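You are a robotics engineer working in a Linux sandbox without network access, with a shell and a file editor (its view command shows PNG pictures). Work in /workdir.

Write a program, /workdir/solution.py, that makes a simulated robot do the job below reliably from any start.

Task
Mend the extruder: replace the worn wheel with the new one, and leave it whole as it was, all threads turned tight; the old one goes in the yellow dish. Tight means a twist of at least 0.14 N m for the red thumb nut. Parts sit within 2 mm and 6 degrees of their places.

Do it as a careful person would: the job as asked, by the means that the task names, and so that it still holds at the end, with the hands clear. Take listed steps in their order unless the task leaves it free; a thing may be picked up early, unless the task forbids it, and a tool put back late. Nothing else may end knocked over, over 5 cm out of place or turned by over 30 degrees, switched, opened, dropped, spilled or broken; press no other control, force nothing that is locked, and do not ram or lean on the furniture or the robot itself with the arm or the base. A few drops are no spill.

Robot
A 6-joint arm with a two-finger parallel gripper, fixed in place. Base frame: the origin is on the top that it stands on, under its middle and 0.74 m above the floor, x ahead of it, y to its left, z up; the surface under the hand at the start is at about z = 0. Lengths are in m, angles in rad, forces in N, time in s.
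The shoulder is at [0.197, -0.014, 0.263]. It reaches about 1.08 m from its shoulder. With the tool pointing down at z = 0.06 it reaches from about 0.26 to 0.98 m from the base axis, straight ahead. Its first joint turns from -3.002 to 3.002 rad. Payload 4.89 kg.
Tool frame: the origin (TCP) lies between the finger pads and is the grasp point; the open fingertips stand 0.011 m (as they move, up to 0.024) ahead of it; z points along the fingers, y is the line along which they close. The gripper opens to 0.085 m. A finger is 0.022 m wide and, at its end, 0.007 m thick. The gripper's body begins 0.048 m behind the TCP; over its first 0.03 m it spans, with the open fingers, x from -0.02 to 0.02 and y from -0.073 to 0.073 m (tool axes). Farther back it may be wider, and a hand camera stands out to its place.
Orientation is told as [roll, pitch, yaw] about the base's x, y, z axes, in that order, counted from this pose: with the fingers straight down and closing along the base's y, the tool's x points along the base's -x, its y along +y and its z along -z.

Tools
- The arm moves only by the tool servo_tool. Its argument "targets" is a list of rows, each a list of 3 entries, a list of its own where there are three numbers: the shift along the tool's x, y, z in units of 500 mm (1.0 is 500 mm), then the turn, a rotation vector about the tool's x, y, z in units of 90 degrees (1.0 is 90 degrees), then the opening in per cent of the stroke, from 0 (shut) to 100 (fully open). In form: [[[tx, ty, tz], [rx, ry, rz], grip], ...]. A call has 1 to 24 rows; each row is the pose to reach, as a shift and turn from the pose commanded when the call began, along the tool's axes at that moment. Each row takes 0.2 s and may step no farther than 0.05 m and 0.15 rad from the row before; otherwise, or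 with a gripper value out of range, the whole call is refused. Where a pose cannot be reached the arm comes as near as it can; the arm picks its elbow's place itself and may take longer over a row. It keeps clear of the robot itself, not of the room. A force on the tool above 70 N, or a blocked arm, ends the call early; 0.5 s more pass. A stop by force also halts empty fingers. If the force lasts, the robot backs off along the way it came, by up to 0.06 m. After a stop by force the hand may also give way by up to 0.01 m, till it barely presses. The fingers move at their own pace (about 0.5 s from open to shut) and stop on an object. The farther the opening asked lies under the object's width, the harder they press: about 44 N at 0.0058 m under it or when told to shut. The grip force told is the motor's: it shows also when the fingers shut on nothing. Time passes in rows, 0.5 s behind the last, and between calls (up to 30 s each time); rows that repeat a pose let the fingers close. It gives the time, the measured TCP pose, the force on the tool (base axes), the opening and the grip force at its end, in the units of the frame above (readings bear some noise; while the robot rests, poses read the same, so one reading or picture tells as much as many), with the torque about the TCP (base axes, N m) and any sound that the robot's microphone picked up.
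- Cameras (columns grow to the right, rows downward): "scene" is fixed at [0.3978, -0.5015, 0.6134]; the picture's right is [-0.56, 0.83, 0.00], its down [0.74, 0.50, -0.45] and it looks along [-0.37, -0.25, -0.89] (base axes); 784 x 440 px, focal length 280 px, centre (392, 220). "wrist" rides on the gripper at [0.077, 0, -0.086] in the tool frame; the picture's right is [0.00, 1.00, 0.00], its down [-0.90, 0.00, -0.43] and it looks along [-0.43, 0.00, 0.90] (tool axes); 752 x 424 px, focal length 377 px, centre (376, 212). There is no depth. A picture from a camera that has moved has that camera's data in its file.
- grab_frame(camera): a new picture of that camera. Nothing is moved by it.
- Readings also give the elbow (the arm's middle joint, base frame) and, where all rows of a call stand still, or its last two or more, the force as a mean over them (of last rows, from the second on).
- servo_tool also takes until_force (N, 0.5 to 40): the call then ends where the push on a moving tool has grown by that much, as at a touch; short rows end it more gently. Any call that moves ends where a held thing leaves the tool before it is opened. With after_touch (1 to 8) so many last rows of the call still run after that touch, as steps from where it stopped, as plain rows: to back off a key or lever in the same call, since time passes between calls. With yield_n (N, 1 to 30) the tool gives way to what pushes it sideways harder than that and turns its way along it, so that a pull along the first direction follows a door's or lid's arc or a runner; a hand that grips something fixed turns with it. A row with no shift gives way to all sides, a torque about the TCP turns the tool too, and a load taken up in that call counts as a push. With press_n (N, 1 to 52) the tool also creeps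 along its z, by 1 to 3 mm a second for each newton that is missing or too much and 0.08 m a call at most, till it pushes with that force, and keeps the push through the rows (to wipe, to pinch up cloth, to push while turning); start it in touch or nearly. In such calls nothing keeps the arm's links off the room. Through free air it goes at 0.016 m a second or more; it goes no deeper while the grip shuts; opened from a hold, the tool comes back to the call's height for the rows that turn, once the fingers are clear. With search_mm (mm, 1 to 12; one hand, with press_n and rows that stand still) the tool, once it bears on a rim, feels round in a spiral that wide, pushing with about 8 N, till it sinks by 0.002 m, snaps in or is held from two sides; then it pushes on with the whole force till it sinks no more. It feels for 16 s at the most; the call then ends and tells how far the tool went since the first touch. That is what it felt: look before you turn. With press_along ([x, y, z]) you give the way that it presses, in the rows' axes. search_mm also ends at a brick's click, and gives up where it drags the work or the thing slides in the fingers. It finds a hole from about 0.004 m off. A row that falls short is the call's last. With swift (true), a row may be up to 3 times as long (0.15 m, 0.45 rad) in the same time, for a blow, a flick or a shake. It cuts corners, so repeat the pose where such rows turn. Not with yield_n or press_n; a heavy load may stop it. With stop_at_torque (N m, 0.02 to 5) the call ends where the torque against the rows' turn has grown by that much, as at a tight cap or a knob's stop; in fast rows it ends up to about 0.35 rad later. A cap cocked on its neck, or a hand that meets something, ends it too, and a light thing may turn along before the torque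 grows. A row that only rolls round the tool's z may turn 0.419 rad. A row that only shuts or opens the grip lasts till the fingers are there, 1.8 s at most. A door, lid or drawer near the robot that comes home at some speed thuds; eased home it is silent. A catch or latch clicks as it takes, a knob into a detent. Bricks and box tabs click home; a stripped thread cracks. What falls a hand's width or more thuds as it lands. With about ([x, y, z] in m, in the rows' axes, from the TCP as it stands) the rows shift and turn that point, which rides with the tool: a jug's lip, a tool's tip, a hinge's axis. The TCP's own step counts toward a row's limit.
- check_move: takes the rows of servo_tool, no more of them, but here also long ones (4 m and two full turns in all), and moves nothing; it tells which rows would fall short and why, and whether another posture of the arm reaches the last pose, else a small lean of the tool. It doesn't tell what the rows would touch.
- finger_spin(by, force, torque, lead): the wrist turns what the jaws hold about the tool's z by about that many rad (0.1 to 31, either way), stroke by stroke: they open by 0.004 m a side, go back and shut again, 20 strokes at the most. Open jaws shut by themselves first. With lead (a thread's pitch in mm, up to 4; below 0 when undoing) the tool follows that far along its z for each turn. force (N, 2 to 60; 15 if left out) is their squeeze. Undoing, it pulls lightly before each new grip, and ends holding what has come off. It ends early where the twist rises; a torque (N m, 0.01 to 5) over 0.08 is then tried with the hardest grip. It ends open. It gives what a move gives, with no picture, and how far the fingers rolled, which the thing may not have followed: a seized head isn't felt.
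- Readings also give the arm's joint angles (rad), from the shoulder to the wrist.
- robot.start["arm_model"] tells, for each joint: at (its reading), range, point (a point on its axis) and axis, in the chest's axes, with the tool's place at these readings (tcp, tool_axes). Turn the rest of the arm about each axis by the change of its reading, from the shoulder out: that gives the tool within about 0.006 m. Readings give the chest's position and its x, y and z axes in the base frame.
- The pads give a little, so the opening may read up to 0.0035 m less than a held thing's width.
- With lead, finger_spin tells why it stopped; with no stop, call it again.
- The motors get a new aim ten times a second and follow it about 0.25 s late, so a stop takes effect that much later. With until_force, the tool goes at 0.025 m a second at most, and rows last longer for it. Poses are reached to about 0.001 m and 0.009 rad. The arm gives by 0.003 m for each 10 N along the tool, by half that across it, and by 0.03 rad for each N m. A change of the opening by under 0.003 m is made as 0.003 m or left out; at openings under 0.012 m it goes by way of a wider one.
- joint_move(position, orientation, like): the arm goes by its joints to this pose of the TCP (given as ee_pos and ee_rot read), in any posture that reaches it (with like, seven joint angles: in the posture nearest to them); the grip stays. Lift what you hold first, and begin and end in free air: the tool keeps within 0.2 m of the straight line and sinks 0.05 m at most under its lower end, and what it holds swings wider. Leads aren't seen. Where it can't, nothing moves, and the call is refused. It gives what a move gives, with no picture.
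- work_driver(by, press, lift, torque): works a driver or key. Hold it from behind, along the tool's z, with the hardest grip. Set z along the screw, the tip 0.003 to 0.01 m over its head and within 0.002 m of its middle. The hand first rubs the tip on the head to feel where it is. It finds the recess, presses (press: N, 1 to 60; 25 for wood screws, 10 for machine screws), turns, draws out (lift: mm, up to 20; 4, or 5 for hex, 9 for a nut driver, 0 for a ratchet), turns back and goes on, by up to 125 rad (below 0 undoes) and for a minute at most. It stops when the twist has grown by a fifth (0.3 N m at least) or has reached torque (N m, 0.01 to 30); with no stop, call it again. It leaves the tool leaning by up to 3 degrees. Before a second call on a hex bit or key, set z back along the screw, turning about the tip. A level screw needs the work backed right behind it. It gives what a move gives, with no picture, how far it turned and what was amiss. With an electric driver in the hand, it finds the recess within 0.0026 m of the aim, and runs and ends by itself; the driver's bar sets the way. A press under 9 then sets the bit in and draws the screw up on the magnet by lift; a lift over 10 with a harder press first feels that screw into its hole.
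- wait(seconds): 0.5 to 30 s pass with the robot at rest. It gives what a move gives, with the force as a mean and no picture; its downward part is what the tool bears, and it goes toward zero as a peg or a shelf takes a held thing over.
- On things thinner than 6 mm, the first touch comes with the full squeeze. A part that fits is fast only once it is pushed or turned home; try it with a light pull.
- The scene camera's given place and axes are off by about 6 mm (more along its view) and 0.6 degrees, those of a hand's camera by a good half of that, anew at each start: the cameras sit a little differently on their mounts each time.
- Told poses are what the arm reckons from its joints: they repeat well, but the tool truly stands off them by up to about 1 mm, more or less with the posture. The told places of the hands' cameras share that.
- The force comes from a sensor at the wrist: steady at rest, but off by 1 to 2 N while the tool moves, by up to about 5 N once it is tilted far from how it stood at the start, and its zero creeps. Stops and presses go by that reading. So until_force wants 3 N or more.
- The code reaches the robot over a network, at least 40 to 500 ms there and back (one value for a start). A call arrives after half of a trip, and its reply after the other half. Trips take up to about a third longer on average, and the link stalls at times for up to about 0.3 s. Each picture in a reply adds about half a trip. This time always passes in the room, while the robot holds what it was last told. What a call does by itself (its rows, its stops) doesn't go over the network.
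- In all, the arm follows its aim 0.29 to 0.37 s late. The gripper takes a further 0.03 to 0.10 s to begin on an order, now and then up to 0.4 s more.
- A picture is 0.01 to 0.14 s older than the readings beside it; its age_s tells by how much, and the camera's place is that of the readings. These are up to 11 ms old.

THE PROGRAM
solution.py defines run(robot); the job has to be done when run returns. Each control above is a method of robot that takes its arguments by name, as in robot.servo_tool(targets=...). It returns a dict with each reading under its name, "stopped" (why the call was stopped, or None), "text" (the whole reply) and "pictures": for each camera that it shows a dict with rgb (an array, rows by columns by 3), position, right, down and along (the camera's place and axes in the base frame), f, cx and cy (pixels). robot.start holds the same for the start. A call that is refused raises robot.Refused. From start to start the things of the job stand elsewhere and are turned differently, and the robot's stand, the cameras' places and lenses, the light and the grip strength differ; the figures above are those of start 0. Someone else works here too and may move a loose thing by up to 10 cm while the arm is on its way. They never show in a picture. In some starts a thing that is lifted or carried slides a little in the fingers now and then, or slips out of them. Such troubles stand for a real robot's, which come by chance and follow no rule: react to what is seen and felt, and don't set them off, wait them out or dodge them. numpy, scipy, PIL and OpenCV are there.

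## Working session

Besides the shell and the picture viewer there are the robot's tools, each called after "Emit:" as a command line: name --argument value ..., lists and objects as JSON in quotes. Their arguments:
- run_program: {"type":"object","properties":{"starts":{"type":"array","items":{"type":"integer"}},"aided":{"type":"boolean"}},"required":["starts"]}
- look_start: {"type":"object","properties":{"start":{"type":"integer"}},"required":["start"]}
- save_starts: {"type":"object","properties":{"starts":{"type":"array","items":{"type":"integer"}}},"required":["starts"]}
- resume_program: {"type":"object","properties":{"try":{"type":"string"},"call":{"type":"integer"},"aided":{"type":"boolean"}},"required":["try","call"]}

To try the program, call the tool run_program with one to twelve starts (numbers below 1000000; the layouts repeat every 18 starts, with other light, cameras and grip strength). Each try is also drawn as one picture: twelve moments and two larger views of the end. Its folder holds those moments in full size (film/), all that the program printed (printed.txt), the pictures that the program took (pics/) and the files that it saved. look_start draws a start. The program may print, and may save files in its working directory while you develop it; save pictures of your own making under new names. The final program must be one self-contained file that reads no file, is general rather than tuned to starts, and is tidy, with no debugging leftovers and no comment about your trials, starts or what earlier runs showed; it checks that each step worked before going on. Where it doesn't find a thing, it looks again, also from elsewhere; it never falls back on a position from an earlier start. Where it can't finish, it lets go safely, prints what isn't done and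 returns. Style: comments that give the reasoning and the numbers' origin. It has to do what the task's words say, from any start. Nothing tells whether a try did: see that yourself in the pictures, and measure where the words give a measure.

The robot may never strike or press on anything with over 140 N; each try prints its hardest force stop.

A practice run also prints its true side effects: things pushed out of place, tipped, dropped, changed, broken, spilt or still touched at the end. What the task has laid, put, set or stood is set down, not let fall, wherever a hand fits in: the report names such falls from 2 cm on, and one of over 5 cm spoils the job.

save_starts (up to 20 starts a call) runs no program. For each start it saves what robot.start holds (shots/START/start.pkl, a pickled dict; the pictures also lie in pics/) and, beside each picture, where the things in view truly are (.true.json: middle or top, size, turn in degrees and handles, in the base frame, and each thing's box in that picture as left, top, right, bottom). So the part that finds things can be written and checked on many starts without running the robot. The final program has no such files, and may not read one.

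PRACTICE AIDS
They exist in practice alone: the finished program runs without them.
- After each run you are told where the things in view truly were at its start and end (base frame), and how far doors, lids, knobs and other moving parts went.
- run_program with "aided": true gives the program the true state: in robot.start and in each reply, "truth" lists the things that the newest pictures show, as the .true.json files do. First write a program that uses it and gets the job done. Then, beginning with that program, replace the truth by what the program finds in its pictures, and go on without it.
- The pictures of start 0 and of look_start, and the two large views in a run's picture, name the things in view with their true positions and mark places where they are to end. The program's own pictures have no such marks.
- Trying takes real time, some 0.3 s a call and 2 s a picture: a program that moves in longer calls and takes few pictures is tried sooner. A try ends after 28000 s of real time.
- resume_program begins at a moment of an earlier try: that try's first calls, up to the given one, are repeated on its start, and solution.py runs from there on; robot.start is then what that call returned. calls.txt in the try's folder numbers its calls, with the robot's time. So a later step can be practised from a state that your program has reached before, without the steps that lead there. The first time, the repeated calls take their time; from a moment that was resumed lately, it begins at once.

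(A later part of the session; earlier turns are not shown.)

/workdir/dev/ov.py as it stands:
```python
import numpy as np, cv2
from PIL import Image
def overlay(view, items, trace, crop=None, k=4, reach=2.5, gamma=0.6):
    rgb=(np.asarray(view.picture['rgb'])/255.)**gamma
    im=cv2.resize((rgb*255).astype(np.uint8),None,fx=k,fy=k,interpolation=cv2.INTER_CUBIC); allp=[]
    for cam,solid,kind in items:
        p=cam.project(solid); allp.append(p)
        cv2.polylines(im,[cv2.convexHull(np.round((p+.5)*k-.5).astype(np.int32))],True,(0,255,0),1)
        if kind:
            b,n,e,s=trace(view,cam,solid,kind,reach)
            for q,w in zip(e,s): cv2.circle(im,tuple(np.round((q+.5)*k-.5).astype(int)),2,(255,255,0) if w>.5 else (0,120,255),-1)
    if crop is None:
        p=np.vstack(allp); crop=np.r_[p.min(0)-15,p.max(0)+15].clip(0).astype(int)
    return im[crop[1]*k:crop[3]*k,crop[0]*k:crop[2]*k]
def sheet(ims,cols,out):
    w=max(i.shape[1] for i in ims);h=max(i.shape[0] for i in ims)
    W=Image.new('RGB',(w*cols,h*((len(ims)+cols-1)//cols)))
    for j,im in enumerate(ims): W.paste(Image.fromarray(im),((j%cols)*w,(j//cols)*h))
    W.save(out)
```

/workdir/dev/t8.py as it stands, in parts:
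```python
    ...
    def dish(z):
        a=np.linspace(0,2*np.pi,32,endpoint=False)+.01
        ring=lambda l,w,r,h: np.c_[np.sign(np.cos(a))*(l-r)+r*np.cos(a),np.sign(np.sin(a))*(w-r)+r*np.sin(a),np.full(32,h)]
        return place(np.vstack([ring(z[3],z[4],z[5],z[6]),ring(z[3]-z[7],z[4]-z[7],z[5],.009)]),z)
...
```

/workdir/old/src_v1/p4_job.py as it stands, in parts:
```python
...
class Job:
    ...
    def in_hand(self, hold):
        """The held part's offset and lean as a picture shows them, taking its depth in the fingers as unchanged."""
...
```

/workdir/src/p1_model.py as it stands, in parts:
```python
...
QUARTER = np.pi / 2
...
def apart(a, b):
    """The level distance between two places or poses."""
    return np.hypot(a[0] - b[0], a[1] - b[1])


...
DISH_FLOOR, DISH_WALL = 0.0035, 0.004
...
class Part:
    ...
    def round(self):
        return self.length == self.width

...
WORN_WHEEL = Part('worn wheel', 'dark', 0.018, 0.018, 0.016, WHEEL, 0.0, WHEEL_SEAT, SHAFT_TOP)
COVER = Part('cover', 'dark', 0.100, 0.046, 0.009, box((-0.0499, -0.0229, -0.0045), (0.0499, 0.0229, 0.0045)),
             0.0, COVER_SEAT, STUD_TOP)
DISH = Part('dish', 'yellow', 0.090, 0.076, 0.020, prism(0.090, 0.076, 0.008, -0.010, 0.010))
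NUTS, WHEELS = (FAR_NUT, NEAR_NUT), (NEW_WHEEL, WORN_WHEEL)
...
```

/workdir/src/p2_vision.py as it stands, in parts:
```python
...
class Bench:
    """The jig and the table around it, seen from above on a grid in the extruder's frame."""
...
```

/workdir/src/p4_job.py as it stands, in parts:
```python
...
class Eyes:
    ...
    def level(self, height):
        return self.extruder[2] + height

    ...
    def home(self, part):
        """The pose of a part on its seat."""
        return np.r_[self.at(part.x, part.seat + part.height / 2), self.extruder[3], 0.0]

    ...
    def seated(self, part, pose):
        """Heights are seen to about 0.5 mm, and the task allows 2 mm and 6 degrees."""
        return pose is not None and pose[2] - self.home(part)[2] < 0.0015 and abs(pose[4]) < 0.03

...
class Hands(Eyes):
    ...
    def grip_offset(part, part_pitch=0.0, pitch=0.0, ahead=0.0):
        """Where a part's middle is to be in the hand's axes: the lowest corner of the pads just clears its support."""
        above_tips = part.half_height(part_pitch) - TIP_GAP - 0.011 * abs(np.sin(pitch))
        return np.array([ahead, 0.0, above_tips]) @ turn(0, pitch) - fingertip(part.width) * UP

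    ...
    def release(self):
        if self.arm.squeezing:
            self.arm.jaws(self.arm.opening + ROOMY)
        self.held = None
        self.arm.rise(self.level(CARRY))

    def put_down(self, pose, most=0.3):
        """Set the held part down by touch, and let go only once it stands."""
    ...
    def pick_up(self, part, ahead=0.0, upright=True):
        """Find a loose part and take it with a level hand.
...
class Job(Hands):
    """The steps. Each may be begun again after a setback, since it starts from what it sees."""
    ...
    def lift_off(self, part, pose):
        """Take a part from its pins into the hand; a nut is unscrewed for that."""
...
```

```bash
cd /workdir && sed -n '331,$p' src/p4_job.py; cat dev/tail.py dev/lib.py
```

```text
    def follow_slide(self):
        """See whether the held part has slid in the fingers, and if so where to. Returns whether its pose is known."""
        view = self.look_in_hand()
        pose, match = self.fit_held(view, self.in_hand, slid=False)
        if abs(pose[0] - self.in_hand[0]) < 0.0008 and match > max(self.in_hand_match - 0.25, 0.45):
            return True
        starts = [self.in_hand + [0, 0, dz, 0, lean] for dz in (0, -0.004, 0.004) for lean in (0, -0.3, 0.3)]
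        # Of two poses that look alike, the one nearer to the old is the likelier.
        pose, match = max((self.fit_held(view, start, slid=True) for start in starts),
                          key=lambda item: item[1] - 15 * np.linalg.norm((item[0] - self.in_hand)[:3]))
        if match > 0.55:
            self.in_hand, self.in_hand_match = pose, match
        return match > 0.55

    def check_hold(self):
        if not self.arm.holds(self.held):
            raise Setback(f'the {self.held.name} slipped out of the fingers')

    def hand_for(self, pose, most=0.3):
        """The hand's place and pitch that stand the held part at a pose, or as upright as `most` pitch can."""
        pitch = np.clip(-self.in_hand[4], -0.3, most)
        lift = self.held.half_height(pitch + self.in_hand[4]) - self.held.height / 2
        return pose[:3] + lift * UP - turn(pose[3], pitch) @ self.in_hand[:3], pitch

    def carry(self, pose, clearance, most=0.3):
        """Lift the held part gently over the extruder's height, and bring it above a pose."""
        tcp, pitch = self.hand_for(pose, most)
        self.arm.rise(self.level(CARRY), step=0.012)
        self.check_hold()
        self.arm.move([tcp[0], tcp[1], self.arm.aim[2]], pose[3], pitch, step=0.025)
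        self.check_hold()
        self.arm.move(tcp + clearance * UP, pose[3], pitch, step=0.02)
        self.check_hold()

    def release(self):
        if self.arm.squeezing:
            self.arm.jaws(self.arm.opening + ROOMY)
        self.held = None
        self.arm.rise(self.level(CARRY))

    def put_down(self, pose, most=0.3):
        """Set the held part down by touch, and let go only once it stands."""
        self.carry(pose, 0.030, most)
        self.follow_slide()
        tcp, pitch = self.hand_for(pose, most)
        self.arm.move(tcp + 0.022 * UP, pose[3], pitch)
        self.arm.lower(tcp[2] - 0.014, 4)
        self.check_hold()
        if self.arm.position[2] > tcp[2] + 0.010:
            raise Setback(f'something is in the way under the {self.held.name}')
        self.last_seen[self.held] = pose
        self.release()

    def empty_hand(self):
        """Set down what the fingers still hold, or note where it has left them."""
        if self.held and self.arm.holds(self.held):
            self.put_down(self.free_spot(self.held, self.overview()))
        elif self.held:
            self.last_seen[self.held] = np.r_[self.arm.position[:2], self.level(0), self.arm.yaw, 0.0]
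        self.release()

    def pick_up(self, part, ahead=0.0, upright=True):
        """Find a loose part and take it with a level hand.

        One that has toppled is rolled on by pitching the hand, till it tips upright as it is set down;
        one that only a leaning hand gets at is moved to a free spot first. Turning a nut over takes two rolls.
        """
        for _ in range(5):
            pose, views = self.find(part)
            if abs(pose[2] - self.level(part.half_height(pose[4]))) < 0.0015:
                pose[2] = self.level(part.half_height(pose[4]))
            toppled = upright and abs(pose[4]) > 1
            if toppled:
                views.append(self.overview())
            yaw, pitch = self.best_grip(part, pose, views, 0.0 if toppled else ahead)
            if not toppled and not (pitch and upright):
                return self.take(part, pose, yaw, pitch, ahead)
            most = PITCH_FORTH if toppled else pitch
            spot = self.free_spot(part, views[-1] if toppled else self.overview(), most)
            self.take(part, pose, yaw, pitch, 0.0 if toppled else ahead)
            self.put_down(spot, most)
        raise Setback(f'the {part.name} does not stay upright')

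    def thread_on(self, pose, force):
        """Lower the held part over its pins to a pose, feeling for them if it lands on their tips."""
        part = self.held
        depth = self.level(part.pin_top) - (pose[2] - part.height / 2)
        self.carry(pose, depth + 0.010)
        if not self.follow_slide() or abs(self.in_hand[4]) > 0.12 or np.any(
                np.abs(self.in_hand[:3] - self.grip_offset(part, ahead=self.ahead(part))) > [0.004, 0.002, 0.006]):
            raise Setback(f'the {part.name} has slid too far in the fingers')
        tcp, pitch = self.hand_for(pose)
        self.arm.settle(tcp + (depth + 0.005) * UP, pose[3], pitch)
        for feel in (False, True):
            if feel:
                self.arm.move(self.arm.aim, rest=2, press_n=force, search_mm=3)
                self.check_hold()
            self.arm.lower(tcp[2] - 0.002, force, step=0.001)
            self.check_hold()
            if self.arm.position[2] - tcp[2] < depth - 0.003:
                return
        raise Setback(f'the {part.name} did not go over its pin')

    def ahead(self, part):
        return self.bench.facing * WHEEL_AHEAD * (part in WHEELS)


class Job(Hands):
    """The steps. Each may be begun again after a setback, since it starts from what it sees."""

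    def spin_nut(self, nut, ending, **how):
        """Turn the nut till finger_spin tells that ending. The thread has 6.5 turns, and a call makes 2 or 3."""
        self.held = None
        for _ in range(5):
            stopped = self.arm.spin(force=40, **how)
            if ending in stopped:
                return
            if 'nothing' in stopped:
                break
            if apart(self.at(nut.x), self.arm.position) > 0.0015:
                self.arm.move(np.r_[self.at(nut.x)[:2], self.arm.aim[2]], pitch=0.0)
        raise Setback(f'the {nut.name} does not follow the fingers')

    def lift_off(self, part, pose):
        """Take a part from its pins into the hand; a nut is unscrewed for that."""
        if part in NUTS:
            self.grasp(part, pose, pose[3])
            self.spin_nut(part, 'come off', by=-31, lead=-THREAD_PITCH)
            self.held, self.in_hand, self.in_hand_match = part, np.r_[self.grip_offset(part), 0, 0], 0.0
        else:
            self.take(part, pose, pose[3], ahead=self.ahead(part))
        self.fitted.discard(part)

    def take_off(self, part):
        spot = self.free_spot(part, self.overview())
        pose = self.on_pin(part, self.inspect())
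        if pose is None:
            self.pick_up(part)
            return self.put_down(self.free_spot(part, self.overview()))
        self.lift_off(part, pose)
        self.put_down(spot)

    def worn_wheel_in_dish(self):
        wheel, views = self.find(WORN_WHEEL)
        dish = (self.spot(DISH, views, 0.5) or [None])[0]
        return dish is not None and np.all(np.abs((wheel - dish)[:3] @ turn(dish[3])) < [0.036, 0.029, 0.006])

    def scrap(self):
        dish = self.find(DISH)[0]
        pose = None if COVER in self.fitted else self.on_pin(WORN_WHEEL, self.inspect())
        if pose is None:
            self.pick_up(WORN_WHEEL, upright=False)
            self.in_hand[4] += QUARTER * (self.in_hand[4] < -1)
        else:
            self.lift_off(WORN_WHEEL, pose)
        self.put_down(np.r_[dish[:2], self.level(DISH_FLOOR + WORN_WHEEL.height / 2), self.extruder[3], 0.0])
        if not self.worn_wheel_in_dish():
            raise Setback('the worn wheel is not in the dish')

    def put_on(self, part):
        """Bring a wheel or the cover down on its seat, or screw a nut down till it is tight."""
        views = self.inspect()
        pose = self.on_pin(part, views)
        if pose is None:
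            target = self.mouth_of_thread(part, views) if part in NUTS else self.home(part)
            self.pick_up(part, self.ahead(part))
            # A nut only has to be set on; the others are pushed home.
            self.thread_on(target, 6 if part in NUTS else 12)
            self.last_seen[part] = target
            if part in NUTS and np.abs(self.in_hand - np.r_[self.grip_offset(part), 0, 0]).max() > 0.0015:
                self.release()
                self.grasp(part, target, target[3])
        elif part in NUTS:
            self.grasp(part, pose, pose[3])
        if part in NUTS:
            self.spin_nut(part, 'torque asked', by=31, lead=THREAD_PITCH, torque=TIGHTEN_TO)
        self.release()
        pose = self.on_pin(part, self.inspect())
        if not self.seated(part, pose):
            if pose is not None:
                self.lift_off(part, pose)
            raise Setback(f'the {part.name} is not down on its seat')

    def check_dish(self):
        if not self.worn_wheel_in_dish():
            self.scrap()

    def steps(self):
        return [('find the extruder', self.survey),
                ('take off the far nut', self.take_off, FAR_NUT),
                ('take off the near nut', self.take_off, NEAR_NUT),
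                ('take off the cover', self.take_off, COVER),
                ('put the worn wheel in the dish', self.scrap),
                ('fit the new wheel', self.put_on, NEW_WHEEL),
                ('fit the cover', self.put_on, COVER),
                ('screw on the near nut', self.put_on, NEAR_NUT),
                ('screw on the far nut', self.put_on, FAR_NUT),
                ('try the near nut again, now that the cover has settled', self.put_on, NEAR_NUT),
                ('see that the worn wheel is still in the dish', self.check_dish)]

    def attempt(self, step, *args):
        """Returns whether the step was done."""
        for _ in range(TRIES):
            try:
                self.empty_hand()
                step(*args)
                return True
            except (Setback, self.robot.Refused) as setback:
                print(f'Setback: {setback}.')
        return False

    def stand_clear(self):
        """Rise and swing left, which takes the shoulder away from the leaflet."""
        self.arm.rise(SEARCH)
        angle = self.arm.bearing(self.arm.aim) + 0.4
        place = self.arm.axis + max(self.arm.distance(self.arm.aim), 0.5) * turn(angle)[:, 0]
        self.arm.sweep([place[0], place[1], SEARCH], angle)


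def run(robot):
    job = Job(robot)
    to_do = job.steps()
    while to_do and job.attempt(*to_do[0][1:]):
        to_do.pop(0)
    job.attempt(job.stand_clear)
    if to_do:
        print(f'Not done: {"; ".join(step[0] for step in to_do)}.')
    else:
        print('Done: the new wheel is in, the cover is on, both nuts are tight and the worn wheel is in the dish.')


# ======== development logging
import pickle as _pk, traceback as _tb, functools as _ft
_LOG = open('log.txt', 'w'); _N = [0]; _DEPTH = [0]; _STATE = {}
def _f(x):
    if isinstance(x, np.ndarray): return '[' + ' '.join('%.4f' % v for v in x.ravel()[:11]) + ']'
    if isinstance(x, (float, np.floating)): return '%.4f' % x
    if isinstance(x, (tuple, list)): return '(' + ', '.join(_f(v) for v in x[:6]) + ')'
    if isinstance(x, Part): return x.name
    if isinstance(x, View): return 'V%d' % getattr(x, 'n', -1)
    if callable(x): return getattr(x, '__name__', '?')
    return str(x)
def _log(*a): _LOG.write(' ' * _DEPTH[0] + ' '.join(map(_f, a)) + '\n'); _LOG.flush()
class _Robot:
    def __init__(s, r): s.r, s.start, s.Refused = r, r.start, r.Refused
    def __getattr__(s, name):
        def call(**kw):
            _N[0] += 1
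            r = getattr(s.r, name)(**kw)
            if name == 'grab_frame':
                T = r.get('truth')
                _log('#%d look' % _N[0], '' if not T else '; '.join('%s %s y%s t%s' % (t['name'][-7:], t.get('centre'), t['yaw'], t.get('tilt')) for t in T if t['name'] in ('red thumb nut', 'extruder cover', 'worn wheel', 'new wheel', 'yellow dish')))
            elif name == 'check_move':
                _log('#%d check' % _N[0], r['text'][:70])
            else:
                extra = [l for l in r['text'].split('\n') if not l.startswith(('t:', 'ee_', 'wrist_f', 'mean f', 'torque:', 'gripper_w', 'finger_f', 'joint', 'elbow', 'chest', 'stopped', 'strokes'))]
                _log('#%d' % _N[0], name[:5], {k: v for k, v in kw.items() if k != 'targets'} or '', 't', r['t'], r['ee_pos'], r['ee_rot'], 'F', r['wrist_force'], 'T', r['torque'], 'w', r['gripper_width'], ' | '.join(extra)[:160], '' if not r.get('stopped') else 'STOP ' + ('touch' if 'changed by as much' in r['stopped'] else r['stopped'][:90]))
            return r
        return call
def _wrap(cls, name):
    fn = getattr(cls, name)
    @_ft.wraps(fn)
    def w(self, *a, **k):
        _log('>', name, *[x for x in a if not (isinstance(x, np.ndarray) and x.ndim > 1)]); _DEPTH[0] += 1
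        try: r = fn(self, *a, **k)
        except Exception as e: _DEPTH[0] -= 1; _log('<!', name, repr(e)); raise
        _DEPTH[0] -= 1
        if r is not None or name in ('on_pin', 'spot'): _log('<', name, r)
        if name in ('inspect', 'survey', 'fit_mount'): _log('  extruder', self.extruder, *([self.mount, self.cast, self.bench and self.bench.facing] if name != 'inspect' else []))
        if name in ('take', 'follow_slide'): _log('  in_hand', self.in_hand, self.in_hand_match)
        return r
    setattr(cls, name, w)
for _n in 'survey find_extruder fit_mount inspect on_pin mouth_of_thread spot find free_spot best_grip grasp take follow_slide pick_up put_down thread_on lift_off take_off scrap worn_wheel_in_dish put_on check_dish stand_clear'.split():
    _wrap(Job, _n)
_fa = fit_any_way_up
def fit_any_way_up(part, views, guess):
    r = _fa(part, views, guess); _log('  fit', part.colour, r[0], 'm', r[1]); return r
_eh = Job.empty_hand
def _eh2(self):
    if self.held: _log('> empty_hand', self.held)
    return _eh(self)
Job.empty_hand = _eh2
_fs = fit_solids
def fit_solids(views, solids, pose, *a, **k):
    r = _fs(views, solids, pose, *a, **k); _log('  fit', solids[-1][1], r[0], 'm', r[1]); return r
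_look = Eyes.look
def _look2(self):
    v = _look(self); v.n = _N[0]
    _STATE[_N[0]] = dict(cam={k: x for k, x in v.picture.items() if k != 'rgb'}, reply={k: self.arm.reply[k] for k in ('ee_pos', 'ee_rot', 'gripper_width')}, mount=self.mount, cast=self.cast, extruder=self.extruder.copy(), facing=self.bench and self.bench.facing, fitted=[p.name for p in self.fitted], last_seen={_f(k): x for k, x in self.last_seen.items()})
    _pk.dump(_STATE, open('state.pk', 'wb'))
    return v
Eyes.look = _look2
_run = run
def run(robot):
    try: _run(_Robot(robot))
    except Exception: _log(_tb.format_exc()); print(_tb.format_exc()[-700:])
import sys,pickle,glob,time,json
src=''.join(open(f).read() for f in sorted(glob.glob('/workdir/src/p*.py')))
exec(compile(src,'sol','exec'))
sys.path.insert(0,'/workdir/dev')
from ov import *
np.set_printoptions(suppress=True,linewidth=200)
L=lambda f: pickle.load(open(f,'rb'))
def oldview(f,mount,w=None):
    d=L(f); w=d.get('width',.085) if w is None else w; R=Rotation.from_euler('xyz',d['ee_rot']).as_matrix()
    v=View(d,mount,1.0,[box(*b)@R.T+d['ee_pos'] for b in finger_boxes(w)]); v.d=d; return v
def runview(run,n,mount=None,cast=None):
    S=L(f'/workdir/runs/{run}/state.pk'); st=S[n]
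    pic=dict(st['cam']); pic['rgb']=np.array(Image.open(picfile(run,n)).convert('RGB'))
    r=st['reply']; R=Rotation.from_euler('xyz',r['ee_rot']).as_matrix()
    v=View(pic,st['mount'] if mount is None else mount,st.get('cast',1.0) if cast is None else cast,[box(*b)@R.T+r['ee_pos'] for b in finger_boxes(r['gripper_width'])]); v.st=st; v.n=n; v.R=R; v.p=np.array(r['ee_pos']); return v

def picfile(run,n):
    S=L(f'/workdir/runs/{run}/state.pk'); fs=sorted(glob.glob(f'/workdir/runs/{run}/pics/*_wrist.png'),key=lambda f:int(f.split('/')[-1].split('_')[0]))
    return fs[1:][sorted(S).index(n)]
```

Emit:
run_program --starts '[9,15]' --aided true

```text
start 9: the program ran to its end; ended at 1266 s after 277 calls; force stops 0; side effects: none; picture: runs/020_start9/film.png
truly, at the start (base frame, m): new wheel middle [0.385, 0.045, 0.017], turned 18.0 degrees; extruder cover middle [0.523, 0.17, 0.087], turned 45.0 degrees; red thumb nut middle [0.496, 0.143, 0.098], turned 45.0 degrees; red thumb nut middle [0.55, 0.197, 0.098], turned 45.0 degrees; feed scrap top [0.612, 0.294, 0.013], turned 45.0 degrees; extruder middle [0.523, 0.17, 0.056], turned 45.0 degrees; repair jig plate middle [0.513, 0.18, 0.01], turned 45.0 degrees; yellow dish middle [0.612, 0.294, 0.02], turned 45.0 degrees
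truly, at the end (base frame, m): extruder cover middle [0.524, 0.17, 0.087], turned 44.0 degrees; red thumb nut middle [0.497, 0.143, 0.098], turned 12.0 degrees; red thumb nut middle [0.551, 0.196, 0.098], turned 23.0 degrees; worn wheel middle [0.611, 0.293, 0.021], turned 45.0 degrees; feed scrap top [0.612, 0.294, 0.013], turned 45.0 degrees; extruder leaflet middle [0.303, 0.361, 0.133], turned 39.0 degrees
Done: the new wheel is in, the cover is on, both nuts are tight and the worn wheel is in the dish.

start 15: the program ran to its end; ended at 1239 s after 291 calls; force stops 0; side effects: none; picture: runs/020_start15/film.png
truly, at the start (base frame, m): new wheel middle [0.339, 0.016, 0.017], turned -21.0 degrees; extruder cover middle [0.523, 0.099, 0.087], turned 45.0 degrees; red thumb nut middle [0.496, 0.072, 0.098], turned 45.0 degrees; red thumb nut middle [0.55, 0.126, 0.098], turned 45.0 degrees; feed scrap top [0.596, 0.212, 0.013], turned -125.0 degrees; extruder leaflet middle [0.331, 0.343, 0.133], turned 43.0 degrees; yellow dish middle [0.596, 0.212, 0.02], turned -125.0 degrees; extruder middle [0.523, 0.099, 0.056], turned 45.0 degrees; repair jig plate middle [0.513, 0.11, 0.01], turned 45.0 degrees
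truly, at the end (base frame, m): extruder cover middle [0.524, 0.099, 0.087], turned 45.0 degrees; red thumb nut middle [0.497, 0.072, 0.098], turned 27.0 degrees; red thumb nut middle [0.551, 0.125, 0.098], turned 25.0 degrees; worn wheel middle [0.596, 0.212, 0.021], turned 44.0 degrees; feed scrap top [0.596, 0.212, 0.013], turned -125.0 degrees; extruder leaflet middle [0.331, 0.343, 0.133], turned 43.0 degrees
Setback: something is in the way of the fingers at the cover.
Done: the new wheel is in, the cover is on, both nuts are tight and the worn wheel is in the dish.
```

```bash
cd /workdir && ls runs | tail -5 && grep -n "^> \|<!" runs/020_start15/log.txt | cut -c1-160; cat dev/ctx.sh dev/lg.sh
```

```text
018_start15
019_start15
020_start15
020_start9
cal0.pk
1:> survey
55:> take_off far thumb nut
96:> take_off near thumb nut
138:> take_off cover
178:> scrap
244:> put_on new wheel
323:> put_on cover
376:   <! grasp Setback('something is in the way of the fingers at the cover')
377:  <! take Setback('something is in the way of the fingers at the cover')
378: <! pick_up Setback('something is in the way of the fingers at the cover')
379:<! put_on Setback('something is in the way of the fingers at the cover')
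381:> put_on cover
473:> put_on near thumb nut
540:> put_on far thumb nut
607:> put_on near thumb nut
644:> check_dish
664:> stand_clear
#!/bin/bash
# ctx.sh RUN N BEFORE AFTER [WIDTH]: the log round the N-th setback, compact
f=/workdir/runs/$1/log.txt; n=$(grep -n "^<!" $f | sed -n "$2p" | cut -d: -f1)
sed -n "$((n-$3)),$((n+$4))p" $f | grep -v "fit .* m 0\.[0-3]" | sed 's/ 0\.0000\]/]/g; s/\(\.[0-9][0-9]*[1-9]\|\.[0-9]\)0*\([,) ]\)/\1\2/g; s/ T ([^)]*)//; s/; ow dish[^;]*//' | cut -c1-${5:-230}
#!/bin/bash
# lg.sh RUN FROM TO [WIDTH] [t]: the log without plain moves and rejected fits; t keeps the truth
if [ "$5" = t ]; then K='s/zzzz//'; else K='/ look /d'; fi
sed -n "$2,$3p" /workdir/runs/$1/log.txt | grep -v "servo  t .* w [0-9.]* *$" | grep -v "fit .* m 0\.[0-3]" | sed "$K" | sed 's/stopped in row \([0-9]*\): the force on the tool changed by as much as was asked; the commanded pose now lies on the row.s line, as far along as the tool got/TOUCH/; s/STOP: //; s/ 0\.0000\]/]/g; s/\(\.[0-9][0-9]*[1-9]\|\.[0-9]\)0*\([,) ]\)/\1\2/g' | cut -c1-${4:-230}
```

View /workdir/runs/020_start15/film.png

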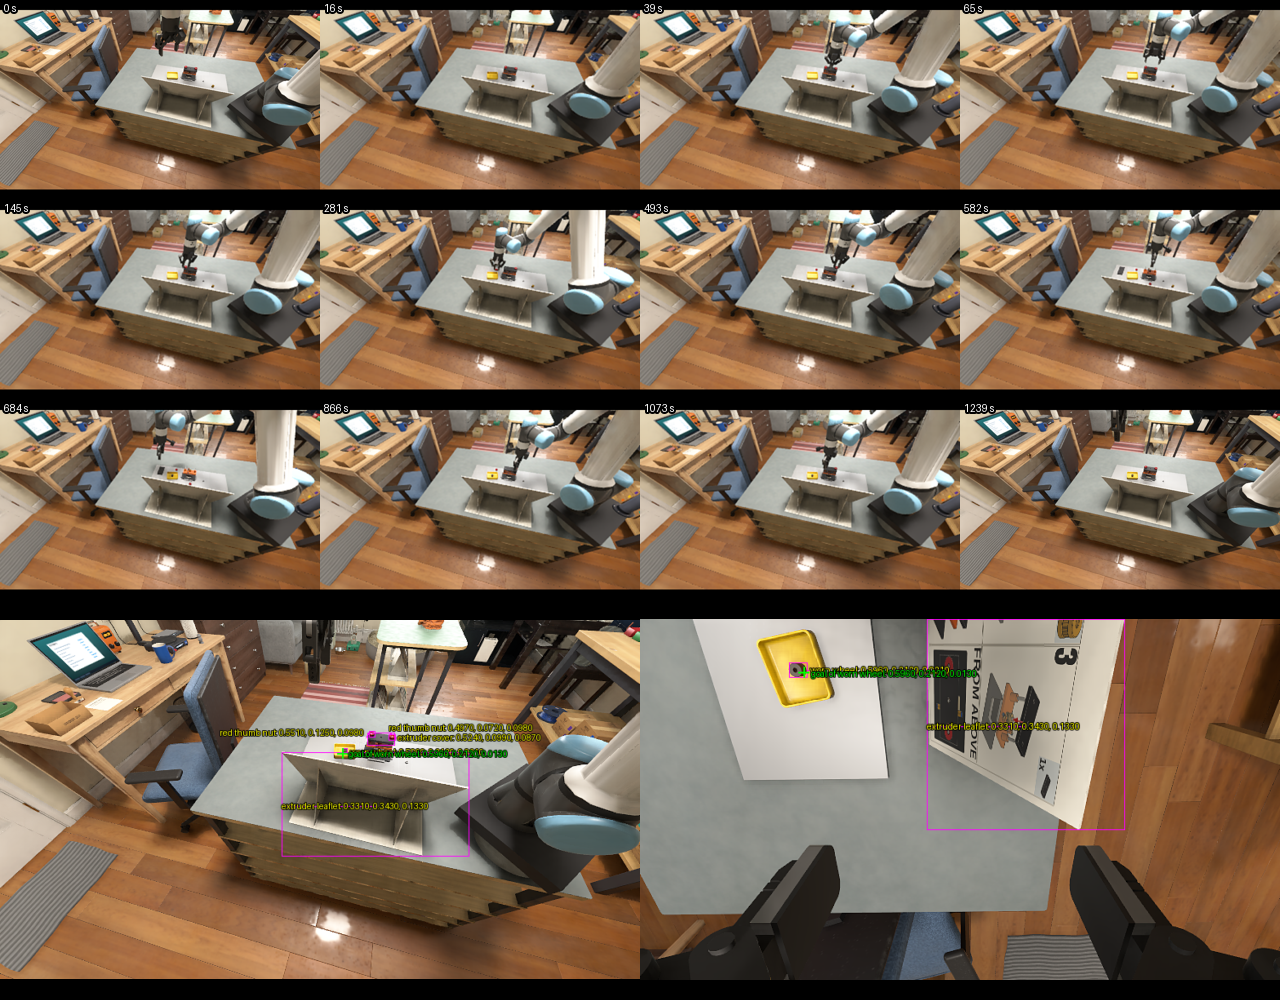

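```bash
cd /workdir && dev/lg.sh 020_start15 323 425 260 t
```

```text
> put_on cover
 > inspect
  #165 look w wheel [0.523, 0.099, 0.073] y-96.0 t0; r cover [0.708, 0.253, 0.014] y135.0 t0; umb nut [0.446, 0.149, 0.016] y-41.0 t0; umb nut [0.644, 0.134, 0.016] y-47.0 t0; n wheel [0.596, 0.212, 0.021] y44.0 t0; ow dish [0.596, 0.212, 0.02] y-125.0 t0
  #167 look w wheel [0.523, 0.099, 0.073] y-96.0 t0; r cover [0.708, 0.253, 0.014] y135.0 t0; umb nut [0.446, 0.149, 0.016] y-41.0 t0; umb nut [0.644, 0.134, 0.016] y-47.0 t0; n wheel [0.596, 0.212, 0.021] y44.0 t0; ow dish [0.596, 0.212, 0.02] y-125.0 t0
    fit orange [0.5236 0.099 0.0091 0.7740] m 0.8500
 < inspect (V165, V167)
   extruder [0.5236 0.099 0.0091 0.7740]
 > on_pin cover (V165, V167)
 < on_pin None
 > pick_up cover 0.0000
  > find cover
   #169 look w wheel [0.523, 0.099, 0.073] y-96.0 t0; r cover [0.708, 0.253, 0.014] y135.0 t0; umb nut [0.446, 0.149, 0.016] y-41.0 t0; umb nut [0.644, 0.134, 0.016] y-47.0 t0; ow dish [0.596, 0.212, 0.02] y-125.0 t0
   #171 look w wheel [0.523, 0.099, 0.073] y-96.0 t0; r cover [0.708, 0.253, 0.014] y135.0 t0; umb nut [0.446, 0.149, 0.016] y-41.0 t0; umb nut [0.644, 0.134, 0.016] y-47.0 t0; n wheel [0.596, 0.212, 0.021] y44.0 t0; ow dish [0.596, 0.212, 0.02] y-125.0 t0
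   > spot cover (V169, V171) 0.6000
      fit dark [0.5605 0.1133 0.0241 2.3444] m 0.5339
      fit dark [0.7083 0.2522 0.0131 2.3516] m 0.9926
      fit dark [0.6843 0.2764 0.0131 2.3507] m 0.4691
   < spot ([0.7083 0.2522 0.0131 2.3516])
  < find ([0.7083 0.2522 0.0131 2.3516], (V169, V171))
  > best_grip cover [0.7083 0.2522 0.0136 2.3516] (V169, V171) 0.0000
   #172 check every row is in reach
  < best_grip (2.3516, 0.0)
  > take cover [0.7083 0.2522 0.0136 2.3516] 2.3516 0.0 0.0000
   > grasp cover [0.7083 0.2522 0.0136 2.3516] 2.3516 0.0 0.0000
    #176 servo {'until_force': 5} t 697.1 (0.7088, 0.2524, 0.0369) (-0.003, 0.0, 2.353) F (0.4, -0.1, 3.2) T (0.17, 0.04, 0.02) w 0.0582  STOP touch
   <! grasp Setback('something is in the way of the fingers at the cover')
  <! take Setback('something is in the way of the fingers at the cover')
 <! pick_up Setback('something is in the way of the fingers at the cover')
<! put_on Setback('something is in the way of the fingers at the cover')
> put_on cover
 > inspect
  #179 look w wheel [0.523, 0.099, 0.073] y-96.0 t0; r cover [0.684, 0.301, 0.014] y136.0 t0; umb nut [0.446, 0.149, 0.016] y-41.0 t0; umb nut [0.644, 0.134, 0.016] y-47.0 t0; n wheel [0.596, 0.212, 0.021] y44.0 t0; ow dish [0.596, 0.212, 0.02] y-125.0 t0
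  #181 look w wheel [0.523, 0.099, 0.073] y-96.0 t0; r cover [0.684, 0.301, 0.014] y136.0 t0; umb nut [0.446, 0.149, 0.016] y-41.0 t0; umb nut [0.644, 0.134, 0.016] y-47.0 t0; n wheel [0.596, 0.212, 0.021] y44.0 t0; ow dish [0.596, 0.212, 0.02] y-125.0 t0
    fit orange [0.5233 0.099 0.0091 0.7744] m 0.8531
 < inspect (V179, V181)
   extruder [0.5233 0.099 0.0091 0.7744]
 > on_pin cover (V179, V181)
 < on_pin None
 > pick_up cover 0.0000
  > find cover
   #183 look w wheel [0.523, 0.099, 0.073] y-96.0 t0; r cover [0.684, 0.301, 0.014] y136.0 t0; umb nut [0.446, 0.149, 0.016] y-41.0 t0; umb nut [0.644, 0.134, 0.016] y-47.0 t0; ow dish [0.596, 0.212, 0.02] y-125.0 t0
   #185 look w wheel [0.523, 0.099, 0.073] y-96.0 t0; r cover [0.684, 0.301, 0.014] y136.0 t0; umb nut [0.446, 0.149, 0.016] y-41.0 t0; umb nut [0.644, 0.134, 0.016] y-47.0 t0; n wheel [0.596, 0.212, 0.021] y44.0 t0; ow dish [0.596, 0.212, 0.02] y-125.0 t0
   > spot cover (V183, V185) 0.6000
      fit dark [0.5313 0.1142 -0.0015 2.4101] m 0.5106
      fit dark [0.6846 0.3008 0.0139 2.3717] m 1.0000
      fit dark [0.7134 0.2729 0.0142 2.3726] m 0.4157
   < spot ([0.6846 0.3008 0.0139 2.3717])
   #187 look w wheel [0.523, 0.099, 0.073] y-96.0 t0; r cover [0.684, 0.301, 0.014] y136.0 t0; umb nut [0.446, 0.149, 0.016] y-41.0 t0; umb nut [0.644, 0.134, 0.016] y-47.0 t0; n wheel [0.596, 0.212, 0.021] y44.0 t0; ow dish [0.596, 0.212, 0.02] y-125.0 t0
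```

```bash
cd /workdir && for r in 020_start9 020_start15; do echo == $r; grep -n "in_hand\|< follow_slide\|< on_pin\|< fit_mount\|< free_spot\|< best_grip\|finge\|press_n" runs/$r/log.txt | sed 's/ 0\.0000\]/]/g; s/ T ([^)]*)//; s/  */ /g' | cut -c1-200 | awk 'NR<=200' | grep -v finge | cut -c1-110; done | head -120; grep -A1 "< fit_mount" runs/020_start9/log.txt | cut -c1-200
```

```text
== 020_start9
27: < fit_mount 0.7404
41: < fit_mount 0.7924
59: < free_spot [0.3958 0.1562 0.0161 0.7841]
71: < on_pin [0.5500 0.1970 0.0987 0.7825]
88: < follow_slide True
89: in_hand [0.0000 0.0000 -0.0200 0.0000] 0.0000
98: < free_spot [0.6433 0.2054 0.0161 -0.7883]
110: < on_pin [0.4969 0.1439 0.0995 0.7908]
129: < follow_slide True
130: in_hand [0.0000 0.0000 -0.0200 0.0000] 0.0000
140: < free_spot [0.7142 0.3184 0.0141 2.3616]
152: < on_pin [0.5234 0.1696 0.0874 0.7911 -0.0034]
162: in_hand [0.0003 -0.0000 -0.0196 0.0000 -0.0034] 0.8963
169: < follow_slide True
170: in_hand [-0.0005 -0.0006 -0.0188 0.0000 0.0021] 0.8061
198: < on_pin [0.5231 0.1697 0.0722 0.7923]
211: in_hand [0.0075 -0.0001 -0.0181 0.0000] 0.4770
218: < follow_slide True
219: in_hand [0.0075 -0.0001 -0.0181 0.0000] 0.4770
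263: < on_pin None
277: < best_grip (0.7928, -0.0000)
287: in_hand [0.0054 0.0001 -0.0190 0.0000] 0.8341
294: < follow_slide True
295: in_hand [0.0054 0.0001 -0.0190 0.0000] 0.8341
313: < on_pin [0.5238 0.1695 0.0732 0.7932]
343: < on_pin None
360: < best_grip (2.3672, 0.0000)
369: in_hand [0.0002 -0.0004 -0.0196 0.0000] 0.9924
376: < follow_slide True
377: in_hand [0.0002 -0.0004 -0.0196 0.0000] 0.9924
397: < on_pin [0.5237 0.1700 0.0876 0.7913 -0.0016]
412: < on_pin None
428: < best_grip (-0.7787, -0.0000)
437: in_hand [-0.0005 0.0003 -0.0198 0.0000] 0.9428
444: < follow_slide True
445: in_hand [-0.0005 0.0003 -0.0198 0.0000] 0.9428
448: #211 servo {'press_n': 6, 'search_mm': 3} t 818.3000 (0.4929, 0.1442, 0.1242) (-0.0140, -0.0050, 0.8030) 
470: < on_pin [0.4970 0.1428 0.0993 0.7749]
485: < on_pin None
505: < best_grip (0.7750, -0.0000)
515: in_hand [-0.0004 -0.0003 -0.0208 0.0000] 0.9737
522: < follow_slide True
523: in_hand [-0.0004 -0.0003 -0.0208 0.0000] 0.9737
542: < on_pin [0.5505 0.1968 0.0989 0.7737]
555: < on_pin [0.4972 0.1428 0.0995 0.7737]
575: < on_pin [0.4969 0.1433 0.0993 0.7575]
== 020_start15
27: < fit_mount 0.7291
41: < fit_mount 0.7640
60: < free_spot [0.6440 0.1337 0.0156 -0.7907]
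72: < on_pin [0.5503 0.1253 0.0991 0.7796]
90: < follow_slide True
91: in_hand [0.0000 0.0000 -0.0200 0.0000] 0.0000
101: < free_spot [0.4460 0.1489 0.0156 -0.7912]
113: < on_pin [0.4970 0.0731 0.0992 0.7843]
132: < follow_slide True
133: in_hand [0.0000 0.0000 -0.0200 0.0000] 0.0000
143: < free_spot [0.7082 0.2535 0.0136 2.3551]
155: < on_pin [0.5225 0.0987 0.0870 0.7753 0.0009]
165: in_hand [0.0002 -0.0006 -0.0197 0.0000 0.0009] 0.8408
172: < follow_slide True
173: in_hand [0.0002 -0.0006 -0.0197 0.0000 0.0009] 0.8408
201: < on_pin [0.5229 0.0986 0.0728 0.7759]
211: in_hand [0.0068 -0.0007 -0.0186 0.0000] 0.6844
218: < follow_slide True
219: in_hand [0.0068 -0.0007 -0.0186 0.0000] 0.6844
262: < on_pin None
288: < best_grip (2.0822, -0.0000)
297: in_hand [0.0065 -0.0001 -0.0187 0.0000] 0.7523
304: < follow_slide True
305: in_hand [0.0065 -0.0001 -0.0187 0.0000] 0.7523
322: < on_pin [0.5235 0.0987 0.0726 0.7746]
352: < on_pin None
369: < best_grip (2.3516, 0.0000)
410: < on_pin None
438: < best_grip (2.3725, 0.0000)
447: in_hand [0.0006 -0.0001 -0.0198 0.0000] 0.9549
454: < follow_slide True
455: in_hand [0.0006 -0.0001 -0.0198 0.0000] 0.9549
472: < on_pin [0.5239 0.0990 0.0869 0.7681 -0.0009]
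487: < on_pin None
504: < best_grip (-0.8032, -0.0000)
513: in_hand [-0.0004 0.0001 -0.0201 0.0000] 0.9051
520: < follow_slide True
521: in_hand [-0.0004 0.0001 -0.0201 0.0000] 0.9051
539: < on_pin [0.4967 0.0729 0.0988 0.7839]
554: < on_pin None
570: < best_grip (-0.7873, -0.0000)
579: in_hand [-0.0003 -0.0001 -0.0201 0.0000] 0.9447
586: < follow_slide True
587: in_hand [-0.0003 -0.0001 -0.0201 0.0000] 0.9447
606: < on_pin [0.5514 0.1253 0.0988 0.7782]
621: < on_pin [0.4979 0.0724 0.0990 0.7784]
643: < on_pin [0.4973 0.0720 0.0991 0.7764]
  < fit_mount 0.7404
    extruder [0.5231 0.1698 0.0095 0.7887 0.0000] [0.0001 0.0003 0.0072 0.0030 0.0002 0.0009] [1.0924 1.0081 0.8995] None
--
 < fit_mount 0.7924
   extruder [0.5231 0.1702 0.0096 0.7841 0.0000] [0.0001 0.0011 0.0073 0.0015 0.0011 -0.0036] [1.0924 1.0081 0.8995] None
```

```bash
cd /workdir && sed -n 400,470p runs/020_start9/log.txt | grep -v "fit .* m 0\.[0-3]" | sed 's/ 0\.0000\]/]/g; s/\(\.[0-9][0-9]*[1-9]\|\.[0-9]\)0*\([,) ]\)/\1\2/g; s/; n wheel.*//; s/w wheel[^;]*; //' | cut -c1-260
```

```text
  #190 servo  t 773.2 (0.5243, 0.1697, 0.1519) (0.005, -0.002, 2.361) F (0.1, 0.0, -0.3) T (0.01, 0.02, -0.01) w 0.085  
  #191 look r cover [0.524, 0.17, 0.088] y45.0 t0; umb nut [0.643, 0.205, 0.016] y-47.0 t0; umb nut [0.396, 0.156, 0.016] y41.0 t0
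  #192 servo  t 778.0 (0.524, 0.17, 0.1517) (0.001, -0.004, 0.791) F (0.6, -0.6, -0.1) T (0.1, 0.09, 0.01) w 0.085  
  #193 look r cover [0.524, 0.17, 0.088] y45.0 t0; umb nut [0.643, 0.205, 0.016] y-47.0 t0; umb nut [0.396, 0.156, 0.016] y41.0 t0
    fit dark [0.5237 0.1702 0.0096 0.7921] m 0.9371
 < inspect (V191, V193)
   extruder [0.5237 0.1702 0.0096 0.7921]
 > on_pin near thumb nut (V191, V193)
 < on_pin None
 > mouth_of_thread near thumb nut (V191, V193)
    fit steel [0.4966 0.143 0.0096 0.0000] m 0.8958
 < mouth_of_thread [0.4966 0.143 0.1036 0.7921]
 > pick_up near thumb nut 0.0000
  > find near thumb nut
   #194 servo  t 781.1 (0.643, 0.2055, 0.1589) (0.002, -0.004, 0.793) F (0.2, -0.7, 0.2) T (0.09, 0.05, -0.02) w 0.085  
   #195 look r cover [0.524, 0.17, 0.088] y45.0 t0; umb nut [0.643, 0.205, 0.016] y-47.0 t0; umb nut [0.396, 0.156, 0.016] y41.0 t0
   #196 servo  t 786.0 (0.6427, 0.2054, 0.1592) (-0.002, 0.0, -0.782) F (0.3, -0.5, -0.2) T (0.07, 0.05, -0.02) w 0.085  
   #197 look r cover [0.524, 0.17, 0.088] y45.0 t0; umb nut [0.643, 0.205, 0.016] y-47.0 t0; umb nut [0.396, 0.156, 0.016] y41.0 t0
   > spot near thumb nut (V195, V197) 0.6000
      fit red [0.6435 0.2055 0.0156 0.7841] m 0.8952
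   < spot ([0.6435 0.2055 0.0156 0.7841])
  < find ([0.6435 0.2055 0.0156 0.7841], (V195, V197))
  > best_grip near thumb nut [0.6435 0.2055 0.0161 0.7841] (V195, V197) 0.0000
   #198 check every row is in reach
  < best_grip (-0.7787, -0.0)
  > take near thumb nut [0.6435 0.2055 0.0161 0.7841] -0.7787 -0.0 0.0000
   > grasp near thumb nut [0.6435 0.2055 0.0161 0.7841] -0.7787 -0.0 0.0000
    #199 servo  t 789.4 (0.6434, 0.2055, 0.1465) (0.0, 0.0, -0.782) F (0.4, -0.2, 0.3) T (0.05, 0.05, 0.01) w 0.0343  
    #200 servo  t 791.2 (0.6434, 0.2054, 0.0611) (-0.002, 0.0, -0.782) F (0.3, -0.2, 0.4) T (0.05, 0.04, 0.01) w 0.0343  
    #201 servo  t 792.7 (0.6435, 0.2054, 0.0614) (0.0, 0.0, -0.782) F (0.4, -0.1, 0.3) T (0.03, 0.06, 0.02) w 0.0343  
    #202 servo {'until_force': 5} t 795.6 (0.6438, 0.2056, 0.0357) (0.0, 0.0, -0.782) F (0.1, -0.2, 0.1) T (0.03, 0.02, 0.02) w 0.0343  
    #203 servo  t 797.2 (0.6438, 0.2056, 0.0359) (0.0, 0.0, -0.773) F (0.4, -0.2, 0.6) T (0.04, 0.08, -0.01) w 0.0218  
   #204 look r cover [0.524, 0.17, 0.088] y45.0 t0; umb nut [0.644, 0.205, 0.016] y-47.0 t1; umb nut [0.396, 0.156, 0.016] y41.0 t0
    in_hand [-0.0005 0.0003 -0.0198 0.0000] 0.9428
 > thread_on [0.4966 0.143 0.1036 0.7921] 6
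  #205 servo  t 801.1 (0.6435, 0.2055, 0.1474) (0.0, 0.0, -0.773) F (0.2, -0.1, -0.2) T (0.0, 0.04, -0.03) w 0.0218  
  #206 servo  t 804.9 (0.4976, 0.143, 0.1465) (0.0, 0.007, 0.794) F (0.9, 0.5, -0.1) T (-0.03, 0.13, -0.02) w 0.0218  
  #207 servo  t 806.1 (0.4977, 0.1429, 0.14) (-0.002, -0.002, 0.794) F (-0.1, -0.4, 0.2) T (0.08, 0.0, 0.01) w 0.0218  
  > follow_slide
   #208 look r cover [0.524, 0.17, 0.088] y45.0 t0; umb nut [0.498, 0.142, 0.12] y43.0 t1; umb nut [0.396, 0.156, 0.016] y41.0 t0
  < follow_slide True
    in_hand [-0.0005 0.0003 -0.0198 0.0000] 0.9428
  #209 servo  t 808.4 (0.4971, 0.1428, 0.1342) (0.0, -0.002, 0.794) F (0.6, -0.5, -0.1) T (0.06, 0.07, 0.0) w 0.0218  
  #210 servo {'until_force': 6} t 811.3 (0.4974, 0.1428, 0.1278) (0.0, -0.002, 0.794) F (0.4, -0.8, 0.4) T (0.12, 0.06, 0.02) w 0.0218  STOP touch
  #211 servo {'press_n': 6, 'search_mm': 3} t 818.3 (0.4929, 0.1442, 0.1242) (-0.014, -0.005, 0.803) F (2.1, 1.4, -1.1) T (0.27, 0.18, 0.02) w 0.0218 the tool went since the first touch: [-0.004, 0.0008, 0.0008] STOP stopped in row 3: it sank and bears again, 
  #212 servo {'until_force': 6} t 820.0 (0.494, 0.1434, 0.1234) (-0.007, -0.009, 0.803) F (4.4, -0.2, 3.1) T (0.07, 0.05, 0.03) w 0.0218  
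 #213 finge {'force': 40, 'by': 31, 'lead': 0.8, 'torque': 0.25} t 885.4 (0.4944, 0.1431, 0.1201) (0.016, -0.005, -2.686) F (0.5, -0.2, 0.2) T (0.05, 0.08, -0.02) w 0.0328 fingers rolled: 19.199 
 #214 servo  t 886.6 (0.4966, 0.143, 0.1199) (0.0, 0.007, -2.688) F (0.1, -0.4, 0.1) T (0.03, -0.02, 0.01) w 0.0328  
 #215 finge {'force': 40, 'by': 31, 'lead': 0.8, 'torque': 0.25} t 949.2 (0.4947, 0.1434, 0.1165) (0.01, 0.002, -2.686) F (0.0, -0.6, 0.0) T (0.08, 0.02, -0.03) w 0.032 fingers rolled: 15.708 
 #216 servo  t 950.5 (0.4965, 0.1433, 0.1164) (0.002, -0.002, -2.686) F (0.2, -0.7, 0.3) T (0.1, 0.03, -0.01) w 0.032  
 #217 finge {'force': 40, 'by': 31, 'lead': 0.8, 'torque': 0.25} t 976.7 (0.4956, 0.1434, 0.1165) (0.0, -0.002, -1.686) F (0.3, -0.3, 0.0) T (0.05, 0.05, -0.01) w 0.0324 fingers rolled: 2.356 STOP the twist at the wrist rose to the torque asked for
 #218 servo  t 978.1 (0.495, 0.1432, 0.1464) (0.002, -0.002, -1.686) F (0.5, -0.1, -0.2) T (0.03, 0.09, -0.02) w 0.0324  
 > inspect
  #219 servo  t 983.6 (0.5141, 0.1609, 0.1496) (0.0, 0.003, 1.009) F (0.0, -0.4, -0.1) T (0.06, 0.01, -0.01) w 0.0846  
  #220 servo  t 987.3 (0.5238, 0.1697, 0.1517) (0.002, -0.002, 2.363) F (0.0, -0.2, 0.1) T (0.02, 0.02, -0.02) w 0.0846  
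  #221 look r cover [0.524, 0.17, 0.087] y44.0 t0; umb nut [0.497, 0.142, 0.098] y17.0 t0; umb nut [0.396, 0.156, 0.016] y41.0 t0
  #222 servo  t 992.0 (0.5237, 0.1697, 0.1515) (-0.002, -0.004, 0.794) F (-0.1, -0.4, 0.0) T (0.07, -0.03, -0.02) w 0.0846  
  #223 look r cover [0.524, 0.17, 0.087] y44.0 t0; umb nut [0.497, 0.142, 0.098] y17.0 t0; umb nut [0.396, 0.156, 0.016] y41.0 t0
    fit dark [0.5239 0.1702 0.0096 0.7749] m 0.8811
 < inspect (V221, V223)
   extruder [0.5239 0.1702 0.0096 0.7749]
 > on_pin near thumb nut (V221, V223)
    fit red [0.497 0.1428 0.0993 0.7749] m 0.7318
    fit red [0.497 0.1428 0.0993 0.7749] m 0.7341
    fit red [0.4969 0.1429 0.0993 0.7749] m 0.7073
 < on_pin [0.497 0.1428 0.0993 0.7749]
```

```bash
cd /workdir && cp -r src old/src_v2 && python3 - <<'E'
import re
p='src/p4_job.py'; s=open(p).read()
def rep(a,b):
    global s
    assert s.count(a)==1,(s.count(a),a); s=s.replace(a,b)
rep('''        """Heights are seen to about 0.5 mm, and the task allows 2 mm and 6 degrees."""
        return pose is not None and pose[2] - self.home(part)[2] < 0.0015 and abs(pose[4]) < 0.03''',
'''        """The task allows 2 mm; 0.03 rad lifts the cover's end by about as much."""
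        return pose is not None and pose[2] - self.home(part)[2] < 0.002 and abs(pose[4]) < 0.03''')
rep('''            self.pick_up(WORN_WHEEL, upright=False)
            self.in_hand[4] += QUARTER * (self.in_hand[4] < -1)
        else:
            self.lift_off(WORN_WHEEL, pose)
        self.put_down(np.r_[dish[:2], self.level(DISH_FLOOR + WORN_WHEEL.height / 2), self.extruder[3], 0.0])
''','''            self.pick_up(WORN_WHEEL, upright=False)
        else:
            self.lift_off(WORN_WHEEL, pose)
        self.put_down(np.r_[dish[:2], self.level(DISH_FLOOR + WORN_WHEEL.height / 2), self.extruder[3], 0.0], most=0)
''')
rep('''            if part in NUTS and np.abs(self.in_hand - np.r_[self.grip_offset(part), 0, 0]).max() > 0.0015:
                self.release()
''','''            # Spinning needs the hand on the stud's axis; after a slide or a search it takes a new grip.
            if part in NUTS and (apart(self.arm.position, target) > 0.0015 or abs(self.in_hand[4]) > 0.03
                                 or abs(self.in_hand[2] - self.grip_offset(part)[2]) > 0.002):
                self.release()
''')
open(p,'w').write(s)
E
cat > dev/resume.py <<'E'
# dev: make a header that restores the job's state of an earlier run at a look
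import sys,pickle,numpy as np
run,n=sys.argv[1],int(sys.argv[2])
st=pickle.load(open(f'/workdir/runs/{run}/state.pk','rb'))[n]
a=lambda x:'np.array(%r)'%np.round(np.array(x,float),6).tolist()
print(f'''
_P = {{p.name: p for p in NUTS + WHEELS + (COVER, DISH)}}
def _restore(robot):
    robot.start.setdefault('arm_model', _MODEL)
    job = Job(robot)
    job.mount, job.cast, job.extruder = {a(st['mount'])}, {a(st['cast'])}, {a(st['extruder'])}
    job.bench = Bench(job.extruder, {st['facing']})
    job.fitted = {{_P[n] for n in {st['fitted']!r}}}
    job.last_seen = {{{', '.join('_P[%r]: %s'%(k,a(v)) for k,v in st['last_seen'].items())}}}
    return job
''')
E
ls; ls dev; cat runs/019_start15/printed.txt | head -5; ls runs/019_start15; grep -n "look" runs/020_start9/log.txt | sed -n '1p'; grep -n "^> " runs/020_start9/log.txt; sed -n 250,256p runs/020_start9/log.txt | cut -c1-80
```

```text
__pycache__
build.sh
dev
old
pics
runs
shots
solution.py
src
start0
base.py
col.py
ctx.sh
e1.py
e2.py
e3.py
e4.py
e5.py
e6.py
e7.py
e8.py
e9.py
holds.py
lay.py
lg.sh
lib.py
mont.py
ov.py
resume.py
t1.py
t10.py
t2.py
t3.py
t4.py
t5.py
t6.py
t7.py
t8.py
t9.py
tail.py
(0.22, 0.24, 0.26, 0.27, 0.28, 0.29, 0.3)
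b 0.05 y 0 p+0.00 Xxxxx.. p-0.30 XXXXXXX p-0.15 XXXXxxx p+0.15 xx..... p+0.30 .......
b 0.05 y 1.57 p+0.00 Xxxxx.. p-0.30 xxx.... p-0.15 xxxx... p+0.15 Xxxxx.. p+0.30 Xxxx...
b 0.05 y -1.57 p+0.00 Xxxxx.. p-0.30 Xxxx... p-0.15 Xxxxx.. p+0.15 xxxx... p+0.30 xxx....
b -0.6 y 0 p+0.00 Xxxxx..
calls.txt
film
film.png
log.txt
pics
printed.txt
solution.py
4:  #2 look w wheel [0.385, 0.045, 0.017] y18.0 t0; r cover [0.523, 0.17, 0.087] y45.0 t0; umb nut [0.496, 0.143, 0.098] y45.0 t0; umb nut [0.55, 0.197, 0.098] y45.0 t0
1:> survey
54:> take_off far thumb nut
94:> take_off near thumb nut
135:> take_off cover
175:> scrap
245:> put_on new wheel
314:> put_on cover
398:> put_on near thumb nut
471:> put_on far thumb nut
543:> put_on near thumb nut
576:> check_dish
596:> stand_clear
  #131 look w wheel [0.385, 0.045, 0.017] y18.0 t0; r cover [0.715, 0.318, 0.014
    fit dark [0.5263 0.1680 0.0096 0.8010 0.0000] m 0.1634
    fit orange [0.5229 0.1694 0.0096 0.7928 0.0000] m 0.8561
 < inspect (V129, V131)
   extruder [0.5229 0.1694 0.0096 0.7928 0.0000]
 > on_pin new wheel (V129, V131)
    fit brass [0.5229 0.1697 0.0733 0.7928 0.0000] m 0.0014
```

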